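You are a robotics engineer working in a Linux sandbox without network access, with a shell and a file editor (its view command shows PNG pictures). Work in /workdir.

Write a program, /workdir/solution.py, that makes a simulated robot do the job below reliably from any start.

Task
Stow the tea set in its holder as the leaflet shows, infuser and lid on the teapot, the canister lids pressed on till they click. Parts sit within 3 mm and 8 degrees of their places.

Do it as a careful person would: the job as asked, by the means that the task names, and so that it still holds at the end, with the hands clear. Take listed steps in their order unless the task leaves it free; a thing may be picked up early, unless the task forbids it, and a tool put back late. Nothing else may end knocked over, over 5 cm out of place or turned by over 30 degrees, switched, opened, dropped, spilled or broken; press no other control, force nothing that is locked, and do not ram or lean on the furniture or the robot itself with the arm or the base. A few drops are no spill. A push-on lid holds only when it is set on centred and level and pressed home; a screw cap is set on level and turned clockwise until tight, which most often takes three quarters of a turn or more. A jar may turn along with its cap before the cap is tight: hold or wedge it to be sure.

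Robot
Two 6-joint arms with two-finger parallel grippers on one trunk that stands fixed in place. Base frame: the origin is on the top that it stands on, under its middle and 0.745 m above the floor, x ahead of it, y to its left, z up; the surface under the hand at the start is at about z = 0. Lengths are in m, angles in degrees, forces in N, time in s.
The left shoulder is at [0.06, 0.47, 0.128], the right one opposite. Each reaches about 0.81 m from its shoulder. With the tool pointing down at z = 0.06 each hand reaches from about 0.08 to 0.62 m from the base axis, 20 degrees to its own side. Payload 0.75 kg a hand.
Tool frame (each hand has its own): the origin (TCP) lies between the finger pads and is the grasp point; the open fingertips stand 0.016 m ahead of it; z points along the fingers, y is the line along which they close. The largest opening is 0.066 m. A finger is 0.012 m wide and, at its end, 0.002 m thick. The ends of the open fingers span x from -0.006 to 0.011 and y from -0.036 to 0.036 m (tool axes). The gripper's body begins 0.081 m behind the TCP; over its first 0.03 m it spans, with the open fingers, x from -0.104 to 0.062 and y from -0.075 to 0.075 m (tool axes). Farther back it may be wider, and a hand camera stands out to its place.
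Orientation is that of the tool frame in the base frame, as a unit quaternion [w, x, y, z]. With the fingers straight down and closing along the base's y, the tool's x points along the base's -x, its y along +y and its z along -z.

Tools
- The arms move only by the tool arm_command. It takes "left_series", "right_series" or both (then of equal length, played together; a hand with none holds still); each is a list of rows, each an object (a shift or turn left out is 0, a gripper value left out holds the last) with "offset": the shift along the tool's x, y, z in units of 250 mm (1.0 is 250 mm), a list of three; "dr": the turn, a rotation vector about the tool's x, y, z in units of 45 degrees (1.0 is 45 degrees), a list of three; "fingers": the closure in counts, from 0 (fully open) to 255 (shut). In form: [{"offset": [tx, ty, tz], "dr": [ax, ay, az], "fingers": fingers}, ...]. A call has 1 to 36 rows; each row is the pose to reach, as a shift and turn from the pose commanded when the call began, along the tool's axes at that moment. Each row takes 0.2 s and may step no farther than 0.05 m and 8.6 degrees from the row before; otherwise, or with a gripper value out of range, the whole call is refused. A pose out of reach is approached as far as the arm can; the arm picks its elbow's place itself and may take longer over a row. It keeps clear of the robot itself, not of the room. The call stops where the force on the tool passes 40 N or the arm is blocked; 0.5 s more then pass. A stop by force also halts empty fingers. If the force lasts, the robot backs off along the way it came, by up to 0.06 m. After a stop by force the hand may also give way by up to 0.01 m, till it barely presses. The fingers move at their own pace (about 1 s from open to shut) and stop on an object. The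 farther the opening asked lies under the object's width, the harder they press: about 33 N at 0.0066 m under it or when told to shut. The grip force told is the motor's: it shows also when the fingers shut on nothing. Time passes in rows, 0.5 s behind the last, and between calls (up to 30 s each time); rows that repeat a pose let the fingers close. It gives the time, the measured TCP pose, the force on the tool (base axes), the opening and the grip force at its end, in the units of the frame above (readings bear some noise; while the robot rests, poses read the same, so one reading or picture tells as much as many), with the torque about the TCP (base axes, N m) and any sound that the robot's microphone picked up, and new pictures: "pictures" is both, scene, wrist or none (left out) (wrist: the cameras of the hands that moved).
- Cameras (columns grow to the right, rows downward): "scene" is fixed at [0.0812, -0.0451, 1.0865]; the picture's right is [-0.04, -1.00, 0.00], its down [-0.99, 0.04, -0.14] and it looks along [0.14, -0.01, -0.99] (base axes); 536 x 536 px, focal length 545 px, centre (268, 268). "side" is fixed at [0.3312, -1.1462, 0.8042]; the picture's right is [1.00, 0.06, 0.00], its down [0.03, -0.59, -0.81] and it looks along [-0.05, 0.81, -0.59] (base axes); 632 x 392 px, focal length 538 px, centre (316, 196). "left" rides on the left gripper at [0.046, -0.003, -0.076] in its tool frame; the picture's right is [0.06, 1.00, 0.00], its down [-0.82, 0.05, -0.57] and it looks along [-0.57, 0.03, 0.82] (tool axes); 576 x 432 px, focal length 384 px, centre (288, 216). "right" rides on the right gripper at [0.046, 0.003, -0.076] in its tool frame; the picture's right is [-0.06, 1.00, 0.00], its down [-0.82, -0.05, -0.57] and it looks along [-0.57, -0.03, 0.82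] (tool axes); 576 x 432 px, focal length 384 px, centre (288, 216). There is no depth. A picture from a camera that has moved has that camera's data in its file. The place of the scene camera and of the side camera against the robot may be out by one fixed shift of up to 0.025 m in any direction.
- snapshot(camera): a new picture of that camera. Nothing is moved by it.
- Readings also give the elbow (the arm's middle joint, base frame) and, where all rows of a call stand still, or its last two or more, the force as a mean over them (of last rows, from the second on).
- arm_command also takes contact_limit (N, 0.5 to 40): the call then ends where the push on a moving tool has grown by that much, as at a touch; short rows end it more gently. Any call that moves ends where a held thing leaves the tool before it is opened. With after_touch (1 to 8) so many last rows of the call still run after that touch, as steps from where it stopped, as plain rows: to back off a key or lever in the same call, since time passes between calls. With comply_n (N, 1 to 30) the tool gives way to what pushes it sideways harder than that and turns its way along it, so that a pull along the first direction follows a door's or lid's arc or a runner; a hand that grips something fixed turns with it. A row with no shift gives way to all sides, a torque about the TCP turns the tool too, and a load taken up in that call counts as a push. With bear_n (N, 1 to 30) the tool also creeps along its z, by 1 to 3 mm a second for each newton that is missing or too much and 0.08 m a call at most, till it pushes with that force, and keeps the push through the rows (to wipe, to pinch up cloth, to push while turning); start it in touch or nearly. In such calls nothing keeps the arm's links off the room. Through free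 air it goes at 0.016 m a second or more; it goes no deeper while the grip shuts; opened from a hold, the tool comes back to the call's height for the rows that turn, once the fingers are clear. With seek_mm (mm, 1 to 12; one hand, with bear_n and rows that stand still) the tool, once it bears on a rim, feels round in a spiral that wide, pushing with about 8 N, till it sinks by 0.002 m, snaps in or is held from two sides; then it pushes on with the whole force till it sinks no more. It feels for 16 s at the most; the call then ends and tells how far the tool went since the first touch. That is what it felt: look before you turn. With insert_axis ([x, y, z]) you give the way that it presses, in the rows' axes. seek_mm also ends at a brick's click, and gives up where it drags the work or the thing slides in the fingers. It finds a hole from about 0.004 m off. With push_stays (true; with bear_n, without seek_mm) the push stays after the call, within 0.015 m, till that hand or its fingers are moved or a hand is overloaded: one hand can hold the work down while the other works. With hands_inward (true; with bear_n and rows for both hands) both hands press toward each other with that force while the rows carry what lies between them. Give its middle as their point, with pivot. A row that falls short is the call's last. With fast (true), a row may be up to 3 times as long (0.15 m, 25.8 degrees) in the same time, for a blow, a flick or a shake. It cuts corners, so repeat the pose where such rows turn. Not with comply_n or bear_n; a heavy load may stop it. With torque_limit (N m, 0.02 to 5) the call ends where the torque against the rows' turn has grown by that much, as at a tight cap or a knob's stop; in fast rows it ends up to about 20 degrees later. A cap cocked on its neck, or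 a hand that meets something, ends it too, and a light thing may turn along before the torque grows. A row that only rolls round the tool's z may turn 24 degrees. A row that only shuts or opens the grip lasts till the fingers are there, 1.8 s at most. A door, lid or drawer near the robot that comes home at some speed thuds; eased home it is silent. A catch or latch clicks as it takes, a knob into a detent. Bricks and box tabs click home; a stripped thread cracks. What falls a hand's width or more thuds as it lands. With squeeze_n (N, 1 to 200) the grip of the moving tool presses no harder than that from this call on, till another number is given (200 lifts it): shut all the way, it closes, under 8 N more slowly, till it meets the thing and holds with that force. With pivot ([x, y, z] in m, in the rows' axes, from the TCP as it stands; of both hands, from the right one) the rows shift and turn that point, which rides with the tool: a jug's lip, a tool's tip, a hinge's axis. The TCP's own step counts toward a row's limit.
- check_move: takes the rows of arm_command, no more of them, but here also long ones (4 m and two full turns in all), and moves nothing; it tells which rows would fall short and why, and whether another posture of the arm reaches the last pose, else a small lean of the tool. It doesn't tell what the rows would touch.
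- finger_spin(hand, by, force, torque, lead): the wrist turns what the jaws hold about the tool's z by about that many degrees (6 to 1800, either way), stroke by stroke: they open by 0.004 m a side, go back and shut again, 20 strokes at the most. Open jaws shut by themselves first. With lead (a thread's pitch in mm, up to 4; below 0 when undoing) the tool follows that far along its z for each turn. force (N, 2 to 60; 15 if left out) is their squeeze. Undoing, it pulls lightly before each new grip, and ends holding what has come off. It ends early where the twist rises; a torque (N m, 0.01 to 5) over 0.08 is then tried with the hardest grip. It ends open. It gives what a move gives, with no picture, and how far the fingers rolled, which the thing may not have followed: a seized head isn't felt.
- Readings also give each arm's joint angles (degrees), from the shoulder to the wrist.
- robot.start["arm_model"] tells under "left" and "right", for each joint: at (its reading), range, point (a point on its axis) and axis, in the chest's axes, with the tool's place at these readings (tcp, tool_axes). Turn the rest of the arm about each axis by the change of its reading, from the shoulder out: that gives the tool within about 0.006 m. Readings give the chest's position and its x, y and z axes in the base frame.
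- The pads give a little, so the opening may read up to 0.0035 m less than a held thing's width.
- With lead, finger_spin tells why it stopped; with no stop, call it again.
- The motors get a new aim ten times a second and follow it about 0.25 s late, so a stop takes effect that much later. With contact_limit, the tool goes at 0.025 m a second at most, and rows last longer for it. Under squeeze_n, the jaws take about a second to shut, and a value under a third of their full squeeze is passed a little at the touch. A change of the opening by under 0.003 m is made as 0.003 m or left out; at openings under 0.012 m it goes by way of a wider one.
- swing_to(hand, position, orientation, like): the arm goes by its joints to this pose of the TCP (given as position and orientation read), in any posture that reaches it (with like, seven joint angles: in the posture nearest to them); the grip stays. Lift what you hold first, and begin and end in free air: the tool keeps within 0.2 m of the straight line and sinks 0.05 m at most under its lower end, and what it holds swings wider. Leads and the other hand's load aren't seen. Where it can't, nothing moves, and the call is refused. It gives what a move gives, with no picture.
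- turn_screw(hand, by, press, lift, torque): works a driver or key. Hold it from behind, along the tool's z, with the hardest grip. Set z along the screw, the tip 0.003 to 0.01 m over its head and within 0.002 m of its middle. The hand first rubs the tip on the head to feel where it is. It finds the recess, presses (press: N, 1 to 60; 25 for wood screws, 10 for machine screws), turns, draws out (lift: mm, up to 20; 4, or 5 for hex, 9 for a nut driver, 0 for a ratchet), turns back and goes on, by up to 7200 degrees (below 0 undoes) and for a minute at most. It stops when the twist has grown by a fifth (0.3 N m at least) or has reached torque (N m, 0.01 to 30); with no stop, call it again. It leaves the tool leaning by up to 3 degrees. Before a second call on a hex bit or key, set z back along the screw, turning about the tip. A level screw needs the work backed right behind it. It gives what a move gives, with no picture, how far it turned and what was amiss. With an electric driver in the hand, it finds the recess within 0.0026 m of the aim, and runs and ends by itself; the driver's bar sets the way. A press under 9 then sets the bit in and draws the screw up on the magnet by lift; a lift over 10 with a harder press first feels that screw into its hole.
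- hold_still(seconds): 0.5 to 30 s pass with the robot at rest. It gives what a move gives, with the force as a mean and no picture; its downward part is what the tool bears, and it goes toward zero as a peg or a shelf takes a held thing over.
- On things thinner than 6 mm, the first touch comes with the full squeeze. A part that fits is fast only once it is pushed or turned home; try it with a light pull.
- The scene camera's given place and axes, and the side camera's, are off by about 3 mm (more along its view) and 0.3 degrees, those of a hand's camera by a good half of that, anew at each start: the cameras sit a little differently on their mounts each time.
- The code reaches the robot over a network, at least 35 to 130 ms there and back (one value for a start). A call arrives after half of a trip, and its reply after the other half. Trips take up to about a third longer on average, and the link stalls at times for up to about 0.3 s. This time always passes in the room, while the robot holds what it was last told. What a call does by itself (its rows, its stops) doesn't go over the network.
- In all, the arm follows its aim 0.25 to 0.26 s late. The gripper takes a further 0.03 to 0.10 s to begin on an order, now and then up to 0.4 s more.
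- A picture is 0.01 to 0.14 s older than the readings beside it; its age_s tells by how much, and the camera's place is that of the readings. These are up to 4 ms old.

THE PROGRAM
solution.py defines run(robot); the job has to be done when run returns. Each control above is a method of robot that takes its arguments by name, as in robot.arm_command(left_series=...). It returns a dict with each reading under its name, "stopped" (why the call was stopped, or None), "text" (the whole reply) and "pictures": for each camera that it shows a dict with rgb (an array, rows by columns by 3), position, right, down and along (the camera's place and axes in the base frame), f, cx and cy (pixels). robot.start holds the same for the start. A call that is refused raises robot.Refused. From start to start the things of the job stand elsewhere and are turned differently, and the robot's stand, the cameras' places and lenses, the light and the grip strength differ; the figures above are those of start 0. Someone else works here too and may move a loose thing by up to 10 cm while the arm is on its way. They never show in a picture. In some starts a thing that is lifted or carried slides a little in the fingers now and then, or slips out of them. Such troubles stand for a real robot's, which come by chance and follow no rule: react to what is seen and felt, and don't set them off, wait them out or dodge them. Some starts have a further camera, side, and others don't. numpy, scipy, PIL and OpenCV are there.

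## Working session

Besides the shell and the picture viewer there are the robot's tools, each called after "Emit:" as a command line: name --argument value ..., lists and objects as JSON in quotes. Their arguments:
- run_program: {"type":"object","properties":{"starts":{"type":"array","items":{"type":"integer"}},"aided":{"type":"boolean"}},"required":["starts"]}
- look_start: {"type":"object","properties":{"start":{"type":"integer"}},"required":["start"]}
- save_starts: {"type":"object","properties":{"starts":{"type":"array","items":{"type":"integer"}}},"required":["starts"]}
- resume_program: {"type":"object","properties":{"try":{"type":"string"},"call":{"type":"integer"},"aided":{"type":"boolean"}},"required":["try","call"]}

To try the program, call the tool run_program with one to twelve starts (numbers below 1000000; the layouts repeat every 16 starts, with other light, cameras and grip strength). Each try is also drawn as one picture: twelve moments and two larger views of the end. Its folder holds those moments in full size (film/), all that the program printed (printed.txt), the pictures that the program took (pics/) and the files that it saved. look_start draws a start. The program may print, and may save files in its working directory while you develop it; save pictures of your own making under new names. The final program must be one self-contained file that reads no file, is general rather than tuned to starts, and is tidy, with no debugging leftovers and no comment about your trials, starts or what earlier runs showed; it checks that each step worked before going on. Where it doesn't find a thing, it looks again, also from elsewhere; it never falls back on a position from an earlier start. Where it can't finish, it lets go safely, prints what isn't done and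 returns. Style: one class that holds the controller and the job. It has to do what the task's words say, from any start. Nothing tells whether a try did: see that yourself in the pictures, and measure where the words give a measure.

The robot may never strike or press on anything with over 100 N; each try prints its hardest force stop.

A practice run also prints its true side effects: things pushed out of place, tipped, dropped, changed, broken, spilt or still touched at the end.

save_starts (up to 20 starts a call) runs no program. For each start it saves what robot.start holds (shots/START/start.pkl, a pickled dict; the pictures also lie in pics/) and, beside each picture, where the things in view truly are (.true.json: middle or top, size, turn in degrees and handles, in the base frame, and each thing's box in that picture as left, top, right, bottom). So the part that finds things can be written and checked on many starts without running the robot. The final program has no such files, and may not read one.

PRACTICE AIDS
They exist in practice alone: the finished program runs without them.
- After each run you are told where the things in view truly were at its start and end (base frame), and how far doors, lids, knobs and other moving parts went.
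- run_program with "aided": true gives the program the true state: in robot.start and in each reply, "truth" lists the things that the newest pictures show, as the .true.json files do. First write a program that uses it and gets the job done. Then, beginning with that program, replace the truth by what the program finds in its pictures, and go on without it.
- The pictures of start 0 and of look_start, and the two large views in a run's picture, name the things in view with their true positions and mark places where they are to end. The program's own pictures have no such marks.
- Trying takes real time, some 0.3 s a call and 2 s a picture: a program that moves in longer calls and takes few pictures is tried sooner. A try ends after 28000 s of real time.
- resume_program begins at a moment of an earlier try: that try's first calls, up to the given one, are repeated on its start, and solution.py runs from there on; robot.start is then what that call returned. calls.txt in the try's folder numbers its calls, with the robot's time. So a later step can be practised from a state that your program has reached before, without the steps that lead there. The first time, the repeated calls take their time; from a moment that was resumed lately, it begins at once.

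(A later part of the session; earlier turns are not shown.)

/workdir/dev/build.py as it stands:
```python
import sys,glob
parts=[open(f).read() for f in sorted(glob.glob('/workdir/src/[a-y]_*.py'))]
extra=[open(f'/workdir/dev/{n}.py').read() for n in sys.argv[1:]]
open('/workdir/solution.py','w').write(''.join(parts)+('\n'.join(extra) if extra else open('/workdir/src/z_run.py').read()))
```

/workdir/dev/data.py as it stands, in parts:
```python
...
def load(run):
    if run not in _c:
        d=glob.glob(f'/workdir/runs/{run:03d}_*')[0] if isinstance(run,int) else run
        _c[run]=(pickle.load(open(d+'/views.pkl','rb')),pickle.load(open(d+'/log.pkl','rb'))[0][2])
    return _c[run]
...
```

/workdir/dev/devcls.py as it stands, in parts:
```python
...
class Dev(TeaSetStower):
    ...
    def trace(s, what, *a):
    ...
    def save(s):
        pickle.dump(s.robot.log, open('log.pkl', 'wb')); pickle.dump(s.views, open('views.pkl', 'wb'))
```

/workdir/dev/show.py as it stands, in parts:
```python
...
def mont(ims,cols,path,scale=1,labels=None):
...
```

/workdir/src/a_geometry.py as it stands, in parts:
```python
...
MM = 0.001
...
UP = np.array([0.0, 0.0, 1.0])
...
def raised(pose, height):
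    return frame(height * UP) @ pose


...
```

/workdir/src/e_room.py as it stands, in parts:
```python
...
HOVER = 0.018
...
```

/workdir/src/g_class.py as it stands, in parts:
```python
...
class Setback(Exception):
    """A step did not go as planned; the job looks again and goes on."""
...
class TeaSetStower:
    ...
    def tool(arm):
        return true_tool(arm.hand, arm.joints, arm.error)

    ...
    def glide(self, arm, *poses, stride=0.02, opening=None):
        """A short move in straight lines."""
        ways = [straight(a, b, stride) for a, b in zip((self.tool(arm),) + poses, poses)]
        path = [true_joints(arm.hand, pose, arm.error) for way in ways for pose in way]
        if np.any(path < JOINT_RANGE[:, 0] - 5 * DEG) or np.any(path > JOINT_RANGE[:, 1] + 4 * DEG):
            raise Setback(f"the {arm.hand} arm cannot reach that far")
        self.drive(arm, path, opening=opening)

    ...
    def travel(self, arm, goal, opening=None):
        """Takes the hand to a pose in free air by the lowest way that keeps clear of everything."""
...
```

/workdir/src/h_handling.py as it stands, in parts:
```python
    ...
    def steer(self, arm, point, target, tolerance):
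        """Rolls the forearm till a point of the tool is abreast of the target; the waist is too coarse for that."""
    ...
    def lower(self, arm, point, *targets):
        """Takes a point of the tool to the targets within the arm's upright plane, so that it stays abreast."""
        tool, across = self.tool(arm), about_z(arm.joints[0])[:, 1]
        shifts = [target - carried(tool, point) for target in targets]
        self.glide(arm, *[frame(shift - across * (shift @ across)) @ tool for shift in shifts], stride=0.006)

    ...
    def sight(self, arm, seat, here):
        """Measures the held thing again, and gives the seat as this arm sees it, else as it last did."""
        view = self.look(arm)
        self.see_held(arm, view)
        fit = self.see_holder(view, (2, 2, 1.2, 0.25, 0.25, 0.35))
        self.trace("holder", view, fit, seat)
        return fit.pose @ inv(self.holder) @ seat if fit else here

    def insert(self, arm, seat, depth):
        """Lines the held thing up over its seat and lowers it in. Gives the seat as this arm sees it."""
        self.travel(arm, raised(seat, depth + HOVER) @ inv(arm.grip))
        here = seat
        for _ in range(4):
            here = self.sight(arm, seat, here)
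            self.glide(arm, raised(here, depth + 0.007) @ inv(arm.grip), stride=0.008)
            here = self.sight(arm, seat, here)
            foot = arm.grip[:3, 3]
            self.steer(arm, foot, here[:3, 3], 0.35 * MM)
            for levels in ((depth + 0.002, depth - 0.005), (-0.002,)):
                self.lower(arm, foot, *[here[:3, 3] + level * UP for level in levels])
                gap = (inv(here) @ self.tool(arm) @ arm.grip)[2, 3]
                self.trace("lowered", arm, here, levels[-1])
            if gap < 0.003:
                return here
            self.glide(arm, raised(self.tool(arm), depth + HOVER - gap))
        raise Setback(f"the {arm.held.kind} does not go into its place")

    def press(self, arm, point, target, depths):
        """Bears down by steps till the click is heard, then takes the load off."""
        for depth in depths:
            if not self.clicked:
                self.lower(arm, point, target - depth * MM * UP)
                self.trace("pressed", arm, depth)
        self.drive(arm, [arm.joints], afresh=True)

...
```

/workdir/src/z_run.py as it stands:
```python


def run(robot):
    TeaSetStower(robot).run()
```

```bash
cd /workdir; python - <<'E'
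p='src/h_handling.py'; s=open(p).read()
s=s.replace('''                self.trace("lowered", arm, here, levels[-1])
''','''                self.trace("lowered", arm, here, levels[-1])
                if gap > levels[-1] + 0.0045:
                    break
''')
open(p,'w').write(s)
E
grep -h "lowered" runs/019_start13/dbg.txt | cut -c1-120; python dev/build.py devcls x_all
```

```text
  77  146.8 lowered to 13.0 [ 0.72 -0.92 13.24 -0.24  0.39  0.36] F [0.4, -1.0, 0.3] w 58.8
  78  148.8 lowered to -2.0 [1.91 0.24 2.61 0.01 0.12 0.44] F [0.3, -0.3, -0.4] w 58.8
  96  174.7 lowered to 23.0 [ 0.9  -0.   25.63  0.52  0.04 -0.09] F [2.3, -2.0, -0.3] w 40.0
  97  177.2 lowered to -2.0 [ 0.78 -0.08  0.6   0.36 -0.19 -0.27] F [1.3, -2.4, 3.1] w 40.0
 116  205.6 lowered to 2.0 [ 0.75 -0.12  0.92 -0.59 -0.47  0.37] F [0.0, 0.0, 1.1] w 12.2
 117  206.9 lowered to -2.0 [ 0.68 -0.7   0.51 -0.72 -0.38  0.37] F [0.4, 0.6, 7.4] w 12.2
 135  241.6 lowered to 13.0 [ 0.09 -0.76 11.37 -0.03  0.18  1.  ] F [0.6, 0.0, 1.6] w 47.4
 136  243.7 lowered to -2.0 [-0.21 -0.41 -0.32 -0.1   0.09  0.97] F [-0.5, -1.8, 5.5] w 47.4
 172  310.8 lowered to 13.0 [ 0.6   0.04 15.89  0.    0.2  -0.3 ] F [-1.7, 0.9, 5.5] w 41.4
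 173  312.9 lowered to -2.0 [ 0.43  0.34 -0.19  0.02  0.18 -0.2 ] F [-0.7, 0.9, 5.6] w 41.4
 191  343.6 lowered to 13.0 [ 0.05 -0.15 12.7  -0.03  0.05  0.33] F [0.5, -0.4, -0.2] w 41.4
 192  345.6 lowered to -2.0 [ 0.15 -0.28  0.11 -0.05 -0.07  0.29] F [-1.2, -0.6, 6.7] w 41.4
 228  411.5 lowered to 5.0 [ 0.79  0.65  8.29  0.06 -0.23  0.07] F [0.1, 0.4, 1.7] w 44.4
 229  413.4 lowered to -2.0 [ 0.66  0.19  1.21  0.17 -0.25  0.11] F [-1.2, 1.8, 4.6] w 44.4
 252  450.3 lowered to 5.0 [-0.23 -0.06  5.85 -0.12 -0.12 -0.22] F [0.2, -1.2, 0.8] w 44.4
 253  452.2 lowered to -2.0 [ 0.03 -0.07  1.15  0.04 -0.14 -0.23] F [0.2, -1.2, 7.4] w 44.4
 273  487.0 lowered to 13.0 [-1.05  0.26 12.63  0.18  0.13  0.33] F [0.6, 0.9, 0.8] w 30.3
 274  489.1 lowered to -2.0 [-0.8  -0.01  0.58  0.32  0.01  0.3 ] F [-0.1, 0.7, 4.9] w 30.3
 292  521.3 lowered to 13.0 [-0.87  0.81 17.41  0.13  0.08 -0.31] F [1.4, 1.5, 0.7] w 30.3
 293  523.5 lowered to -2.0 [-1.32  0.16  0.03  0.32  0.23 -0.13] F [2.0, 2.6, 3.6] w 30.3
 311  552.3 lowered to 13.0 [-0.18 -0.21 13.74 -0.36  0.06 -0.29] F [0.1, -0.2, -0.2] w 30.3
 312  554.4 lowered to -2.0 [-0.24  0.11 -0.06 -0.04  0.02 -0.35] F [0.2, -1.0, 3.0] w 30.3
 331  583.8 lowered to 13.0 [ 0.94  0.65 14.88 -0.22 -0.25  0.09] F [0.6, 0.3, 1.0] w 31.1
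 332  585.8 lowered to -2.0 [ 0.84  0.04  0.31 -0.2  -0.11  0.16] F [-1.0, -0.6, 7.1] w 31.1
 352  618.6 lowered to 9.0 [-0.08  0.23  8.75  0.34 -0.25 -0.12] F [0.4, -0.4, 0.9] w 46.6
 353  620.5 lowered to -2.0 [ 0.97 -0.3   0.34  0.26 -0.49 -0.06] F [1.1, 0.3, 5.4] w 46.6
 371  648.6 lowered to 9.0 [ 2.02 -0.74 10.81  0.18 -0.15  0.06] F [-0.2, 0.3, -0.4] w 46.6
 372  650.7 lowered to -2.0 [ 1.13 -1.08  0.28  0.39 -0.09  0.23] F [-0.5, -1.2, 7.6] w 46.6
 392  679.8 lowered to 9.0 [-0.77 -0.97 10.82  1.   -0.26  0.1 ] F [-0.4, -0.2, 0.4] w 46.6
 393  681.9 lowered to -2.0 [-0.56 -0.84  0.31  0.84 -0.23  0.19] F [0.0, -0.8, 6.6] w 46.6
 415  716.6 lowered to 9.0 [-0.63 -0.17 10.69  0.11  1.03 -0.8 ] F [-0.4, 0.3, -0.1] w 46.6
 416  718.6 lowered to -2.0 [ 0.06  0.69  0.28  0.15  0.92 -0.83] F [-1.0, -0.3, 6.2] w 46.6
 435  754.5 lowered to 1.0 [ 0.75  0.48  2.48  0.03 -0.48  0.11] F [0.1, 0.3, 3.2] w 14.4
 436  755.8 lowered to -2.0 [ 0.89  0.56  2.19 -0.05 -0.57  0.11] F [-1.0, 2.1, 11.7] w 14.4
```

```bash
cd /workdir; python - <<'E'
p='src/h_handling.py'; s=open(p).read()
a=s.index("    def insert(self"); b=s.index("    def press(self")
s=s[:a]+'''    def insert(self, arm, seat, depth):
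        """Lines the held thing up over its seat and lowers it in. Gives the seat as this arm sees it."""
        def sink(*levels):
            self.lower(arm, arm.grip[:3, 3], *[here[:3, 3] + level * UP for level in levels])
            self.trace("lowered", arm, here, levels[-1])
            return (inv(here) @ self.tool(arm) @ arm.grip)[2, 3]

        self.travel(arm, raised(seat, depth + HOVER) @ inv(arm.grip))
        here = seat
        for _ in range(4):
            here = self.sight(arm, seat, here)
            self.glide(arm, raised(here, depth + 0.007) @ inv(arm.grip), stride=0.008)
            here = self.sight(arm, seat, here)
            self.steer(arm, arm.grip[:3, 3], here[:3, 3], 0.35 * MM)
            entered = sink(depth + 0.002, depth - 0.005) < depth - 0.002 or sink(depth - 0.008) < depth - 0.002
            if entered and sink(-0.002) < 0.003:
                return here
            self.glide(arm, raised(self.tool(arm), depth + HOVER - (inv(here) @ self.tool(arm) @ arm.grip)[2, 3]))
        raise Setback(f"the {arm.held.kind} does not go into its place")

'''+s[b:]
open(p,'w').write(s)
E
python dev/build.py devcls x_all
```

```text
(no output)
```

Emit:
run_program --starts '[0,1,2,3,4,5]' --aided true

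```text
start 0: the program ran to its end; ended at 1536 s after 981 calls; force stops 0; side effects: ts tongs is still touched; picture: runs/020_start0/film.png
truly, at the start (base frame, m): tea set holder middle [0.347, 0.02, 0.015], turned -90.0 degrees; tasting cup middle [0.003, 0.323, 0.018], turned 171.0 degrees; aroma cup middle [0.091, 0.307, 0.025], turned 47.0 degrees; tasting cup middle [0.203, 0.278, 0.018], turned 6.0 degrees; aroma cup middle [0.181, 0.074, 0.025], turned 17.0 degrees; tasting cup middle [0.226, -0.249, 0.018], turned -35.0 degrees; aroma cup middle [0.541, -0.303, 0.025], turned 108.0 degrees; tasting cup middle [0.223, -0.441, 0.018], turned -53.0 degrees; aroma cup middle [0.401, -0.303, 0.025], turned 118.0 degrees; clay teapot middle [0.445, 0.279, 0.023], turned -162.0 degrees; tea infuser middle [0.238, 0.357, 0.019], turned 108.0 degrees; teapot lid middle [0.16, 0.152, 0.013], turned -84.0 degrees; tea pitcher middle [0.365, -0.233, 0.03], turned 17.0 degrees; black tea canister middle [0.425, -0.406, 0.03], turned -47.0 degrees; gold tea canister middle [0.132, -0.187, 0.03], turned -1.0 degrees; pair of tea tongs middle [0.311, 0.314, 0.008], turned -101.0 degrees
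truly, at the end (base frame, m): tea set holder middle [0.347, 0.02, 0.015], turned -90.0 degrees; tasting cup middle [0.298, 0.13, 0.034], turned -77.0 degrees; aroma cup middle [0.359, 0.131, 0.037], turned 17.0 degrees; tasting cup middle [0.298, 0.056, 0.034], turned 37.0 degrees; aroma cup middle [0.359, -0.092, 0.037], turned 5.0 degrees; tasting cup middle [0.298, -0.018, 0.034], turned -50.0 degrees; aroma cup middle [0.36, 0.057, 0.037], turned 160.0 degrees; tasting cup middle [0.299, -0.091, 0.034], turned -23.0 degrees; aroma cup middle [0.359, -0.017, 0.037], turned 103.0 degrees; clay teapot middle [0.424, 0.064, 0.035], turned -90.0 degrees; tea infuser middle [0.423, 0.067, 0.048], turned 91.0 degrees; teapot lid middle [0.422, 0.067, 0.073], turned -54.0 degrees; tea pitcher middle [0.425, -0.031, 0.042], turned -94.0 degrees; black tea canister middle [0.424, 0.149, 0.042], turned 28.0 degrees; gold tea canister middle [0.424, -0.11, 0.042], turned -33.0 degrees; pair of tea tongs middle [0.387, 0.435, 0.273], turned -6.0 degrees
Not done: tongs

start 1: the program ran to its end; ended at 1595 s after 1013 calls; force stops 0; side effects: ts tongs is still touched; picture: runs/020_start1/film.png
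truly, at the start (base frame, m): tea set holder middle [0.368, -0.017, 0.015], turned -93.0 degrees; tasting cup middle [0.047, 0.312, 0.018], turned 102.0 degrees; aroma cup middle [0.271, 0.514, 0.025], turned -118.0 degrees; tasting cup middle [0.312, 0.314, 0.018], turned -155.0 degrees; aroma cup middle [0.433, 0.436, 0.025], turned -19.0 degrees; tasting cup middle [0.266, -0.288, 0.018], turned -2.0 degrees; aroma cup middle [0.326, -0.38, 0.025], turned -59.0 degrees; tasting cup middle [0.335, -0.483, 0.018], turned 4.0 degrees; aroma cup middle [0.242, -0.225, 0.025], turned 89.0 degrees; clay teapot middle [0.426, 0.281, 0.023], turned -7.0 degrees; tea infuser middle [0.188, 0.254, 0.019], turned 23.0 degrees; teapot lid middle [0.108, 0.074, 0.013], turned 115.0 degrees; tea pitcher middle [0.15, -0.279, 0.03], turned 34.0 degrees; black tea canister middle [0.347, -0.275, 0.03], turned 8.0 degrees; gold tea canister middle [0.044, -0.286, 0.03], turned -121.0 degrees; pair of tea tongs middle [0.155, -0.062, 0.008], turned 83.0 degrees
truly, at the end (base frame, m): tea set holder middle [0.368, -0.017, 0.015], turned -93.0 degrees; tasting cup middle [0.321, 0.023, 0.034], turned 174.0 degrees; aroma cup middle [0.386, 0.094, 0.037], turned -151.0 degrees; tasting cup middle [0.325, 0.097, 0.034], turned -158.0 degrees; aroma cup middle [0.381, 0.019, 0.037], turned -36.0 degrees; tasting cup middle [0.318, -0.05, 0.034], turned -5.0 degrees; aroma cup middle [0.372, -0.129, 0.037], turned -78.0 degrees; tasting cup middle [0.312, -0.124, 0.034], turned 30.0 degrees; aroma cup middle [0.378, -0.055, 0.037], turned 40.0 degrees; clay teapot middle [0.448, 0.023, 0.035], turned -94.0 degrees; tea infuser middle [0.449, 0.026, 0.048], turned 35.0 degrees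; teapot lid middle [0.449, 0.025, 0.073], turned 157.0 degrees; tea pitcher middle [0.442, -0.072, 0.042], turned -94.0 degrees; black tea canister middle [0.452, 0.108, 0.042], turned 50.0 degrees; gold tea canister middle [0.437, -0.151, 0.042], turned 175.0 degrees; pair of tea tongs middle [0.392, 0.432, 0.274], turned -6.0 degrees
Not done: tongs

start 2: the program ran to its end; ended at 1341 s after 905 calls; force stops 0; side effects: ts tongs is still touched; picture: runs/020_start2/film.png
truly, at the start (base frame, m): tea set holder middle [0.356, -0.001, 0.015], turned -89.0 degrees; tasting cup middle [0.146, 0.321, 0.018], turned -18.0 degrees; aroma cup middle [0.186, -0.063, 0.025], turned 170.0 degrees; tasting cup middle [0.113, -0.069, 0.018], turned -164.0 degrees; aroma cup middle [0.246, 0.402, 0.025], turned -147.0 degrees; tasting cup middle [0.032, -0.275, 0.018], turned 145.0 degrees; aroma cup middle [-0.013, -0.087, 0.025], turned -66.0 degrees; tasting cup middle [0.527, -0.327, 0.018], turned -51.0 degrees; aroma cup middle [0.236, -0.509, 0.025], turned 15.0 degrees; clay teapot middle [0.558, 0.293, 0.023], turned -5.0 degrees; tea infuser middle [0.19, 0.519, 0.019], turned -94.0 degrees; teapot lid middle [0.456, 0.231, 0.013], turned -123.0 degrees; tea pitcher middle [0.428, -0.229, 0.03], turned -94.0 degrees; black tea canister middle [0.414, -0.34, 0.03], turned 132.0 degrees; gold tea canister middle [0.27, -0.215, 0.03], turned -160.0 degrees; pair of tea tongs middle [0.056, 0.116, 0.008], turned -27.0 degrees
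truly, at the end (base frame, m): tea set holder middle [0.356, -0.002, 0.015], turned -89.0 degrees; tasting cup middle [0.306, 0.109, 0.034], turned 16.0 degrees; aroma cup middle [0.367, 0.035, 0.037], turned -129.0 degrees; tasting cup middle [0.308, 0.036, 0.034], turned -133.0 degrees; aroma cup middle [0.366, 0.109, 0.037], turned -146.0 degrees; tasting cup middle [0.309, -0.039, 0.034], turned 101.0 degrees; aroma cup middle [0.369, -0.037, 0.037], turned 25.0 degrees; tasting cup middle [0.309, -0.112, 0.034], turned -35.0 degrees; aroma cup middle [0.368, -0.113, 0.037], turned 76.0 degrees; clay teapot middle [0.431, 0.044, 0.035], turned -91.0 degrees; tea infuser middle [0.432, 0.048, 0.048], turned -62.0 degrees; teapot lid middle [0.433, 0.048, 0.073], turned -136.0 degrees; tea pitcher middle [0.432, -0.052, 0.042], turned -89.0 degrees; black tea canister middle [0.431, 0.129, 0.042], turned -152.0 degrees; gold tea canister middle [0.27, -0.215, 0.03], turned -160.0 degrees; pair of tea tongs middle [0.392, 0.433, 0.269], turned -6.0 degrees
Not done: gold canister, gold lid, tongs

start 3: the program ran to its end; ended at 823 s after 507 calls; force stops 0; side effects: none; picture: runs/020_start3/film.png
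truly, at the start (base frame, m): tea set holder middle [0.366, 0.047, 0.015], turned -86.0 degrees; tasting cup middle [0.085, 0.162, 0.018], turned -155.0 degrees; aroma cup middle [0.178, 0.361, 0.025], turned 100.0 degrees; tasting cup middle [0.078, -0.102, 0.018], turned -115.0 degrees; aroma cup middle [0.289, 0.259, 0.025], turned 65.0 degrees; tasting cup middle [0.315, -0.304, 0.018], turned -145.0 degrees; aroma cup middle [0.254, -0.19, 0.025], turned -14.0 degrees; tasting cup middle [0.466, -0.177, 0.018], turned 116.0 degrees; aroma cup middle [0.254, -0.374, 0.025], turned 107.0 degrees; clay teapot middle [0.343, 0.337, 0.023], turned -12.0 degrees; tea infuser middle [0.448, 0.316, 0.019], turned -117.0 degrees; teapot lid middle [0.247, 0.438, 0.013], turned -124.0 degrees; tea pitcher middle [0.472, -0.27, 0.03], turned 107.0 degrees; black tea canister middle [0.242, -0.454, 0.03], turned -14.0 degrees; gold tea canister middle [0.329, -0.211, 0.03], turned -84.0 degrees; pair of tea tongs middle [-0.001, 0.216, 0.008], turned 114.0 degrees
truly, at the end (base frame, m): tea set holder middle [0.366, 0.047, 0.015], turned -86.0 degrees; tasting cup middle [0.309, 0.153, 0.034], turned -91.0 degrees; aroma cup middle [0.37, 0.158, 0.037], turned 43.0 degrees; tasting cup middle [0.315, 0.081, 0.034], turned -141.0 degrees; aroma cup middle [0.376, 0.084, 0.037], turned 99.0 degrees; tasting cup middle [0.326, -0.067, 0.034], turned -141.0 degrees; aroma cup middle [0.38, 0.01, 0.037], turned -40.0 degrees; tasting cup middle [0.321, 0.008, 0.034], turned 90.0 degrees; aroma cup middle [0.386, -0.063, 0.037], turned 96.0 degrees; clay teapot middle [0.438, 0.096, 0.035], turned -87.0 degrees; tea infuser middle [0.438, 0.098, 0.048], turned -129.0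 degrees; teapot lid middle [0.438, 0.097, 0.073], turned -151.0 degrees; tea pitcher middle [0.445, 0.003, 0.042], turned -85.0 degrees; black tea canister middle [0.433, 0.182, 0.042], turned 105.0 degrees; gold tea canister middle [0.452, -0.077, 0.042], turned -81.0 degrees; pair of tea tongs middle [0.271, 0.038, 0.032], turned -85.0 degrees
The tea set is stowed.

start 4: the program ran to its end; ended at 1456 s after 969 calls; force stops 0; side effects: none; picture: runs/020_start4/film.png
truly, at the start (base frame, m): tea set holder middle [0.36, -0.037, 0.015], turned -90.0 degrees; tasting cup middle [0.148, 0.295, 0.018], turned -165.0 degrees; aroma cup middle [0.109, 0.219, 0.025], turned 20.0 degrees; tasting cup middle [0.462, 0.415, 0.018], turned -153.0 degrees; aroma cup middle [0.13, 0.09, 0.025], turned 5.0 degrees; tasting cup middle [0.117, -0.083, 0.018], turned -131.0 degrees; aroma cup middle [0.427, -0.268, 0.025], turned 28.0 degrees; tasting cup middle [0.126, -0.328, 0.018], turned 67.0 degrees; aroma cup middle [0.33, -0.52, 0.025], turned -36.0 degrees; clay teapot middle [0.321, 0.229, 0.023], turned -11.0 degrees; tea infuser middle [0.222, 0.306, 0.019], turned -175.0 degrees; teapot lid middle [0.4, 0.321, 0.013], turned -88.0 degrees; tea pitcher middle [0.226, -0.302, 0.03], turned 6.0 degrees; black tea canister middle [0.324, -0.343, 0.03], turned 116.0 degrees; gold tea canister middle [0.478, -0.36, 0.03], turned 166.0 degrees; pair of tea tongs middle [0.195, -0.029, 0.008], turned -104.0 degrees
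truly, at the end (base frame, m): tea set holder middle [0.36, -0.038, 0.015], turned -89.0 degrees; tasting cup middle [0.312, 0.0, 0.034], turned 122.0 degrees; aroma cup middle [0.371, 0.073, 0.037], turned 95.0 degrees; tasting cup middle [0.311, 0.072, 0.034], turned -166.0 degrees; aroma cup middle [0.37, 0.0, 0.037], turned 81.0 degrees; tasting cup middle [0.313, -0.075, 0.034], turned -176.0 degrees; aroma cup middle [0.372, -0.075, 0.037], turned 13.0 degrees; tasting cup middle [0.313, -0.148, 0.034], turned 38.0 degrees; aroma cup middle [0.373, -0.148, 0.037], turned -5.0 degrees; clay teapot middle [0.436, 0.007, 0.035], turned -89.0 degrees; tea infuser middle [0.435, 0.01, 0.048], turned -117.0 degrees; teapot lid middle [0.435, 0.01, 0.073], turned -118.0 degrees; tea pitcher middle [0.436, -0.087, 0.042], turned -89.0 degrees; black tea canister middle [0.435, 0.092, 0.042], turned 116.0 degrees; gold tea canister middle [0.437, -0.167, 0.042], turned 177.0 degrees; pair of tea tongs middle [0.265, -0.04, 0.032], turned -90.0 degrees
Not done: tongs

start 5: the program ran to its end; ended at 811 s after 479 calls; force stops 0; side effects: none; picture: runs/020_start5/film.png
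truly, at the start (base frame, m): tea set holder middle [0.377, -0.088, 0.015], turned -91.0 degrees; tasting cup middle [0.11, 0.193, 0.018], turned 13.0 degrees; aroma cup middle [0.2, -0.024, 0.025], turned -59.0 degrees; tasting cup middle [0.292, 0.153, 0.018], turned 30.0 degrees; aroma cup middle [0.421, 0.148, 0.025], turned -130.0 degrees; tasting cup middle [0.376, -0.592, 0.018], turned -136.0 degrees; aroma cup middle [0.336, -0.352, 0.025], turned -115.0 degrees; tasting cup middle [0.029, -0.279, 0.018], turned 88.0 degrees; aroma cup middle [0.272, -0.316, 0.025], turned 94.0 degrees; clay teapot middle [0.209, 0.432, 0.023], turned 44.0 degrees; tea infuser middle [0.251, 0.256, 0.019], turned 175.0 degrees; teapot lid middle [0.453, 0.26, 0.013], turned -166.0 degrees; tea pitcher middle [0.201, -0.184, 0.03], turned 82.0 degrees; black tea canister middle [0.183, -0.258, 0.03], turned 124.0 degrees; gold tea canister middle [0.536, -0.396, 0.03], turned -88.0 degrees; pair of tea tongs middle [0.143, 0.077, 0.008], turned 161.0 degrees
truly, at the end (base frame, m): tea set holder middle [0.377, -0.088, 0.015], turned -91.0 degrees; tasting cup middle [0.329, 0.022, 0.034], turned 74.0 degrees; aroma cup middle [0.389, -0.052, 0.037], turned -91.0 degrees; tasting cup middle [0.328, -0.052, 0.034], turned 44.0 degrees; aroma cup middle [0.389, 0.021, 0.037], turned -100.0 degrees; tasting cup middle [0.326, -0.198, 0.034], turned -93.0 degrees; aroma cup middle [0.386, -0.198, 0.037], turned -131.0 degrees; tasting cup middle [0.327, -0.123, 0.034], turned 42.0 degrees; aroma cup middle [0.388, -0.125, 0.037], turned 78.0 degrees; clay teapot middle [0.454, -0.044, 0.035], turned -91.0 degrees; tea infuser middle [0.454, -0.04, 0.048], turned -157.0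 degrees; teapot lid middle [0.455, -0.04, 0.073], turned -153.0 degrees; tea pitcher middle [0.453, -0.14, 0.042], turned -90.0 degrees; black tea canister middle [0.454, 0.042, 0.042], turned -41.0 degrees; gold tea canister middle [0.451, -0.22, 0.042], turned -59.0 degrees; pair of tea tongs middle [0.281, -0.088, 0.032], turned -91.0 degrees
The tea set is stowed.
```

```bash
cd /workdir/runs; for s in 0 1 2 3 4 5; do echo "== $s"; grep -E "SETBACK|#|Trace" 020_start$s/dbg.txt | cut -c1-150 | awk '{k=$0; sub(/^ *[0-9#]+ +[0-9.]+ /,"",k); c[k]++; if(c[k]<=2) print}' ; done
```

```text
== 0
   # 262 arm_command heard: snap
   # 288 arm_command heard: snap
 314  564.3 SETBACK the aroma cup is not where it was
 511  878.8 SETBACK the tongs does not go into its place
 566  953.3 SETBACK the tongs does not go into its place
== 1
   # 341 arm_command heard: snap
   # 365 arm_command heard: snap
 556  991.9 SETBACK the left arm cannot reach that far
 596 1045.7 SETBACK the tongs does not go into its place
 642 1108.2 SETBACK the tongs does not go into its place
== 2
 127  243.8 SETBACK the teapot lid is not where it was
 204  374.0 SETBACK the gold canister is not where it was
 207  377.1 SETBACK the gold canister is not where it was
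   # 267 arm_command heard: snap
 479  785.9 SETBACK the tongs does not go into its place
 531  852.3 SETBACK the tongs does not go into its place
 664 1029.8 SETBACK the tongs does not sit right
== 3
 145  256.4 SETBACK the pitcher does not sit right
 169  297.7 SETBACK the black canister is not where it was
 211  373.0 SETBACK the gold canister is not where it was
 216  379.1 SETBACK the gold canister is not where it was
   # 273 arm_command heard: snap
   # 294 arm_command heard: snap
== 4
   # 245 arm_command heard: snap
 284  489.2 SETBACK the gold lid does not sit in the fingers as it did
   # 333 arm_command heard: snap
 547  881.6 SETBACK the tongs does not go into its place
 593  944.1 SETBACK the tongs does not go into its place
 956 1435.7 SETBACK the tongs does not sit right
 967 1450.1 SETBACK the fingers missed the tongs
== 5
 206  395.4 SETBACK the gold canister is not where it was
 211  404.6 SETBACK the gold canister is not where it was
   # 258 arm_command heard: snap
   # 277 arm_command heard: snap
```

```bash
cd /workdir/runs; for s in 0 4; do sed -n '/PLAN tongs/,$p' 020_start$s/dbg.txt | cut -c1-150 | head -48; echo; done
```

```text
 469  818.5 ===== PLAN tongs [311.78 313.49  -1.1 ] left effort 1.0 lean 0  cpu 51
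 472  827.0 thing sup 0.72 n 154 [-2.87  0.25  1.94  0.02 -0.08 -0.03] tilt 0.2
 474  829.6 thing sup 0.73 n 122 [-0.24  0.29  0.43  0.01 -0.13  0.06] tilt 0.3
 474  829.6 steer [0.12 0.02 0.3  0.   0.   0.  ]
 477  834.0 gripped tongs w 14.1 [-1.82 -0.56  1.5   0.25 -0.13  0.52]
 480  840.7 thing sup 0.71 n 110 [ 2.1  -0.11  1.99 -0.17 -5.32 -0.19] tilt 5.1
 480  840.7 holder sup 0.70 n 20 [ 0.32 -0.21  0.1  -0.02 -0.01  0.01]
 482  842.8 thing sup 0.70 n 112 [-2.41 -0.26  0.74  0.37  2.1   0.17] tilt 1.9
 482  842.8 holder None
 482  842.8 steer [-2.01  1.14 15.49  0.    0.    0.  ]
 483  844.1 steer [-1.62  0.23 15.29  0.    0.    0.  ]
 484  847.0 lowered to 1.0 [ 0.31 -0.68  9.78  0.35  1.4   0.48] F [-0.3, 2.8, 15.9] w 14.1
 485  848.8 lowered to -2.0 [ 1.4  -0.47  9.44  0.59  0.83  0.49] F [-1.5, 5.4, 20.1] w 14.1
 487  850.0 thing sup 0.69 n 109 [ 0.55  0.03 -0.6  -0.31  0.36 -0.07] tilt 1.5
 487  850.0 holder None
 489  851.6 thing sup 0.72 n 111 [ 0.47  0.08 -0.36 -0.07  1.18 -0.14] tilt 1.1
 489  851.6 holder None
 489  851.6 steer [ 1.8  -1.51  8.26  0.    0.    0.  ]
 490  852.9 steer [ 1.81 -1.37  8.26  0.    0.    0.  ]
 491  853.9 steer [ 1.68 -0.32  8.33  0.    0.    0.  ]
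 492  856.2 lowered to 1.0 [ 1.88  0.49  8.1   0.47  0.33 -0.39] F [-3.3, 2.3, 15.6] w 14.1
 493  858.0 lowered to -2.0 [ 2.12  0.7   7.88  0.72 -0.08 -0.46] F [-3.2, 2.9, 21.6] w 14.1
 495  859.3 thing sup 0.68 n 110 [ 0.13  0.22 -0.81 -0.64 -0.03 -0.11] tilt 0.9
 495  859.3 holder sup 0.66 n 20 [ 0.32 -0.   -0.02 -0.   -0.   -0.04]
 497  860.8 thing sup 0.70 n 110 [-0.47 -0.15  0.99  0.11  0.63  0.14] tilt 1.3
 497  860.8 holder None
 497  860.8 steer [-1.98  0.56  7.82  0.    0.    0.  ]
 498  862.1 steer [-2.07  0.94  5.62  0.    0.    0.  ]
 499  863.1 steer [-2.03  1.03  5.42  0.    0.    0.  ]
 500  864.1 steer [-2.27  0.7   4.73  0.    0.    0.  ]
 501  865.2 steer [-2.27  0.7   4.73  0.    0.    0.  ]
 502  866.2 steer [-2.27  0.7   4.73  0.    0.    0.  ]
 503  868.5 lowered to 1.0 [-1.44 -0.28  4.97 -1.02  1.08  0.93] F [-0.5, 2.6, 11.7] w 14.1
 504  870.4 lowered to -2.0 [-1.09 -0.12  4.85 -0.86  0.92  0.93] F [-2.4, 6.1, 16.6] w 14.1
 506  871.6 thing sup 0.64 n 110 [-0.6   0.07  0.07  0.33  1.98 -0.36] tilt 3.4
 506  871.6 holder None
 508  873.1 thing sup 0.68 n 110 [0.21 0.03 0.88 0.33 0.73 0.09] tilt 1.1
 508  873.1 holder None
 508  873.1 steer [ 0.7  -0.04  8.71  0.    0.    0.  ]
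 509  875.6 lowered to 1.0 [ 0.85  0.32  8.41  0.41  0.78 -0.26] F [-1.1, 3.7, 12.8] w 14.1
 510  877.5 lowered to -2.0 [ 1.25  0.61  8.18  0.83 -0.11 -0.22] F [-1.9, 3.6, 17.9] w 14.1
 511  878.8 SETBACK the tongs does not go into its place
 515  885.4 thing sup 0.70 n 115 [ 1.33  0.37 -1.07  1.5  -0.47  0.11] tilt 1.6
 521  896.0 thing sup 0.72 n 158 [ 0.35 -0.31  0.41 -0.01 -0.06 -0.11] tilt 0.1
 521  896.0 ===== PLAN tongs [250.64 299.85   0.41] left effort 0.7 lean 0  cpu 53
 523  897.6 thing sup 0.70 n 158 [-1.02 -0.44  1.31  0.01 -0.05 -0.  ] tilt 0.1
 525  900.1 thing sup 0.73 n 122 [-0.74  0.66  0.16  0.04 -0.04  0.28] tilt 0.2
 525  900.1 steer [ 0.03 -1.85  0.04  0.    0.    0.  ]

 508  827.3 ===== PLAN tongs [192.   -30.62  -0.42] left effort 0.4 lean 0  cpu 45
 511  835.9 thing sup 0.74 n 154 [-2.88 -0.13  2.08 -0.   -0.08 -0.46] tilt 0.0
 513  838.4 thing sup 0.70 n 126 [-0.3   0.08  0.01 -0.01 -0.02 -0.01] tilt 0.0
 513  838.4 steer [-0.11  0.82  0.63  0.    0.    0.  ]
 516  842.7 gripped tongs w 13.9 [ 0.47 -1.08  1.45  0.28  0.15  0.19]
 519  847.0 thing sup 0.68 n 118 [ 0.13 -0.05 -0.09 -0.07 -0.18 -0.09] tilt 0.4
 519  847.0 holder sup 0.79 n 23 [-0.51 -0.03  0.01 -0.01  0.01  0.02]
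 521  849.1 thing sup 0.68 n 114 [-1.68 -0.31  1.56  0.24  0.31  0.45] tilt 0.6
 521  849.1 holder sup 0.86 n 30 [-0.83  0.06  0.04  0.01  0.01 -0.05]
 521  849.1 steer [-1.83  2.48 13.25  0.    0.    0.  ]
 522  850.4 steer [-1.82  1.16 12.57  0.    0.    0.  ]
 523  851.4 steer [-1.6  -0.37 11.31  0.    0.    0.  ]
 524  853.6 lowered to 1.0 [ 0.48 -0.5   8.89 -0.31 -0.05  1.05] F [-1.1, 0.9, 13.3] w 13.9
 525  855.5 lowered to -2.0 [ 1.79 -0.18  5.71 -0.05 -0.44  1.08] F [-0.5, 2.2, 14.0] w 13.9
 527  856.8 thing sup 0.69 n 116 [ 0.85  0.06  0.5  -0.18 -0.93 -0.32] tilt 0.9
 527  856.8 holder sup 0.62 n 21 [-0.26  0.    0.01  0.    0.   -0.  ]
 529  858.4 thing sup 0.71 n 114 [-0.43 -0.12  0.77  0.    0.44  0.13] tilt 0.5
 529  858.4 holder sup 0.69 n 31 [-0.7  -0.27  0.17 -0.04  0.   -0.06]
 529  858.4 steer [ 2.6   1.16 15.13  0.    0.    0.  ]
 530  859.6 steer [ 2.92  0.56 14.9   0.    0.    0.  ]
 531  860.7 steer [ 3.67 -1.16 14.82  0.    0.    0.  ]
 532  861.7 steer [ 2.09 -0.22 13.78  0.    0.    0.  ]
 533  864.5 lowered to 1.0 [ 0.26 -0.17  6.85  0.31 -0.15 -0.17] F [0.1, 1.3, 11.2] w 13.9
 534  866.3 lowered to -2.0 [ 0.76  0.01  6.69  0.48 -0.47 -0.23] F [-1.2, 3.0, 16.3] w 13.9
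 536  867.5 thing sup 0.73 n 119 [ 0.81 -0.01  0.03 -0.5  -0.02 -0.05] tilt 0.4
 536  867.5 holder sup 0.66 n 24 [-0.47  0.22 -0.11  0.01  0.01 -0.06]
 538  869.0 thing sup 0.70 n 119 [-0.16 -0.01  0.52  0.13  0.38  0.06] tilt 0.5
 538  869.0 holder None
 538  869.0 steer [-0.84  0.1   8.7   0.    0.    0.  ]
 539  871.4 lowered to 1.0 [ 0.94  0.22  7.41  0.36 -0.07  0.18] F [-0.1, 0.3, 12.7] w 13.9
 540  873.3 lowered to -2.0 [ 1.27  0.26  7.36  0.46 -0.47  0.19] F [-1.0, 2.9, 17.3] w 13.9
 542  874.5 thing sup 0.69 n 119 [ 0.18  0.06  0.18 -0.73  0.75 -0.31] tilt 0.8
 542  874.5 holder sup 0.70 n 24 [-0.65  0.23 -0.11  0.02  0.01 -0.01]
 544  876.0 thing sup 0.70 n 117 [-0.34 -0.24  0.64  0.35  0.01  0.4 ] tilt 0.5
 544  876.0 holder None
 544  876.0 steer [-0.55  0.32  8.37  0.    0.    0.  ]
 545  878.5 lowered to 1.0 [0.57 0.58 8.32 0.42 0.14 0.34] F [-0.7, 3.8, 13.7] w 13.9
 546  880.4 lowered to -2.0 [ 1.32  0.67  8.12  0.61 -0.67  0.36] F [-1.0, 4.2, 17.4] w 13.9
 547  881.6 SETBACK the tongs does not go into its place
 551  888.1 thing sup 0.73 n 117 [ 0.34  0.03 -0.16 -0.27  1.16 -0.21] tilt 1.1
 557  898.1 thing sup 0.71 n 158 [ 1.69  0.39  0.35 -0.01 -0.05  0.04] tilt 0.1
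 557  898.1 ===== PLAN tongs [252.93 239.4    0.35] left effort 0.4 lean 0  cpu 48
 559  899.6 thing sup 0.75 n 158 [-1.93 -0.28  2.05  0.   -0.08  0.43] tilt 0.1
 561  902.1 thing sup 0.79 n 126 [-0.9  -0.02  0.08  0.01  0.   -0.13] tilt 0.1
 561  902.1 steer [1.3  0.02 1.01 0.   0.   0.  ]
 564  906.4 gripped tongs w 13.9 [ 0.71  0.21  1.48 -0.16  0.2   0.32]
 567  912.4 thing sup 0.70 n 119 [ 0.   -0.28  0.45 -0.16  1.05 -0.18] tilt 0.8
 567  912.4 holder None
```

```bash
cd /workdir; cat dev/show.py; python - <<'E'
from PIL import Image
import numpy as np
fs=['020_start0/dv/0472','020_start0/dv/0474','020_start0/dv/0480','020_start0/dv/0489','020_start4/dv/0519','020_start4/dv/0529']
ims=[Image.open(f'runs/{f}.jpg') for f in fs]
W=Image.new('RGB',(576*3,432*2))
for i,im in enumerate(ims): W.paste(im,((i%3)*576,(i//3)*432))
W.save('v/a.png')
E
```

```text
import sys,pickle,numpy as np,cv2
from PIL import Image
def mont(ims,cols,path,scale=1,labels=None):
    ims=[cv2.resize(np.ascontiguousarray(i),None,fx=scale,fy=scale,interpolation=cv2.INTER_CUBIC if scale>1 else cv2.INTER_AREA) for i in ims]
    H=max(i.shape[0] for i in ims);W=max(i.shape[1] for i in ims)
    rows=(len(ims)+cols-1)//cols
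    out=np.zeros((rows*H,cols*W,3),np.uint8)
    for k,i in enumerate(ims):
        if labels: cv2.putText(i,str(labels[k]),(5,20),0,0.6,(255,255,0),2)
        out[k//cols*H:k//cols*H+i.shape[0],k%cols*W:k%cols*W+i.shape[1]]=i
    Image.fromarray(out).save(path)
```

View /workdir/v/a.png

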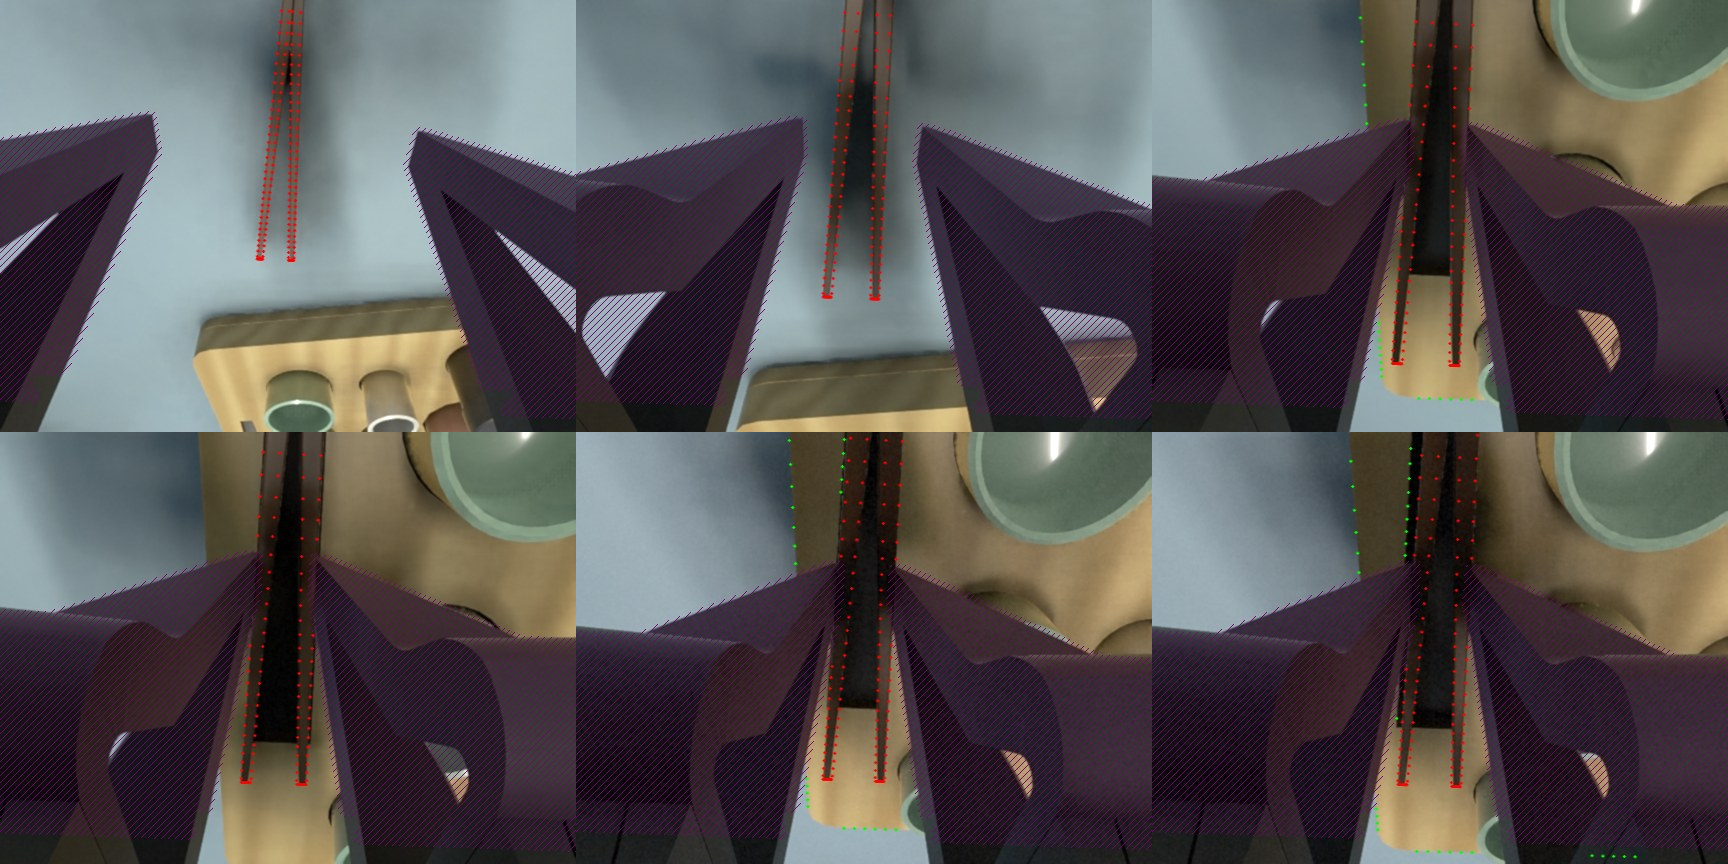

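```bash
cd /workdir/dev; cat data.py core.py | head -60; python - <<'E'
import pickle,numpy as np,sys
sys.path.insert(0,'.')
from show import mont
V=pickle.load(open('../runs/020_start0/views.pkl','rb'))
print([k for k in V if k>460][:60])
g=lambda im:np.clip((im/255.)**0.6*300,0,255).astype(np.uint8)
ims=[g(V[472]['rgb'][0:280,220:340]),g(V[474]['rgb'][30:310,220:340]),g(V[480]['rgb'][110:390,220:340])]
mont(ims,3,'../v/a.png',scale=4)
E
```

```text
from refine import *
from show import mont
import glob
_c={}
def load(run):
    if run not in _c:
        d=glob.glob(f'/workdir/runs/{run:03d}_*')[0] if isinstance(run,int) else run
        _c[run]=(pickle.load(open(d+'/views.pkl','rb')),pickle.load(open(d+'/log.pkl','rb'))[0][2])
    return _c[run]
def view(run,n,mask=True):
    V,st=load(run); d=V[n]; p=st['pictures'][d['hand']]
    v=make_view(dict(rgb=d['rgb'],f=p['f'],cx=p['cx'],cy=p['cy']),d['pose']); v.tool=d['tool']; v.d=d; v.width=d['width']
    if mask:
        for part in (FINGER_BLADE,FINGER_BASE):
            for pts in on_fingers(part,d['width']): hide(v,carried(v.tool,pts),4)
    return v
def rect(v,P,xr=(-36,36),zr=(-6,66),res=10,axis=None):
    eye=carried(inv(P),v.pose[:3,3]); d=unit(eye[:2]); side=np.array([-d[1],d[0],0]) if axis is None else np.array(axis,float)
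    xs=np.arange(xr[0],xr[1],1/res)+0.5/res; zs=np.arange(zr[1],zr[0],-1/res)-0.5/res
    pts=(xs[None,:,None]*side+zs[:,None,None]*UP)*MM
    uv=project(v,carried(P,pts)); im=cv2.remap(v.rgb,(uv-0.5).astype(np.float32),None,cv2.INTER_CUBIC)
    lo,hi=np.percentile(im,[1,99.8]); im=np.clip((im-lo)/(hi-lo),0,1)**0.7*255; im=im.astype(np.uint8).copy()
    for x in range(-100,101,5):
        for z in range(-10,71,5):
            p=(int((x-xr[0])*res),int((zr[1]-z)*res)); cv2.circle(im,p,2 if x%10==0 and z%10==0 else 1,(255,255,0) if x and z else (0,255,0),-1)
    return im
import glob
exec(compile("".join(open(f).read() for f in sorted(glob.glob("/workdir/src/[a-y]_*.py"))),"solution","exec"))
def draw(view,shape,pose,scale=2,im=None,col=(255,0,0),gamma=0.6):
    if im is None: im=cv2.resize(np.clip((view.rgb/255.)**gamma*280,0,255).astype(np.uint8),None,fx=scale,fy=scale,interpolation=cv2.INTER_CUBIC)
    px,n,_=outline_in(view,shape,pose,pose[:3,3]); s=in_sight(view,px)
    for p,ok in zip(px,s):
        if np.all(abs(p)<3000): cv2.circle(im,tuple(np.round((p*scale-0.5)*16).astype(int)),16,col if ok else (90,90,255),-1,cv2.LINE_AA,4)
    return im
def crop(view,pose,im,scale,half,h=0.02):
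    c=project(view,carried(pose,[0,0,h]))*scale; x,y=int(c[0]),int(c[1]); P=cv2.copyMakeBorder(im,half,half,half,half,cv2.BORDER_CONSTANT)
    x=np.clip(x,0,im.shape[1]);y=np.clip(y,0,im.shape[0]); return P[y:y+2*half,x:x+2*half]
[461, 469, 472, 474, 480, 482, 487, 489, 495, 497, 506, 508, 515, 521, 523, 525, 533, 535, 542, 544, 549, 551, 559, 561, 570, 576, 578, 580, 586, 588, 594, 596, 600, 602, 607, 609, 617, 623, 625, 627, 633, 635, 640, 642, 650, 652, 657, 659, 667, 673, 675, 677, 684, 686, 691, 693, 699, 701, 708, 710]
```

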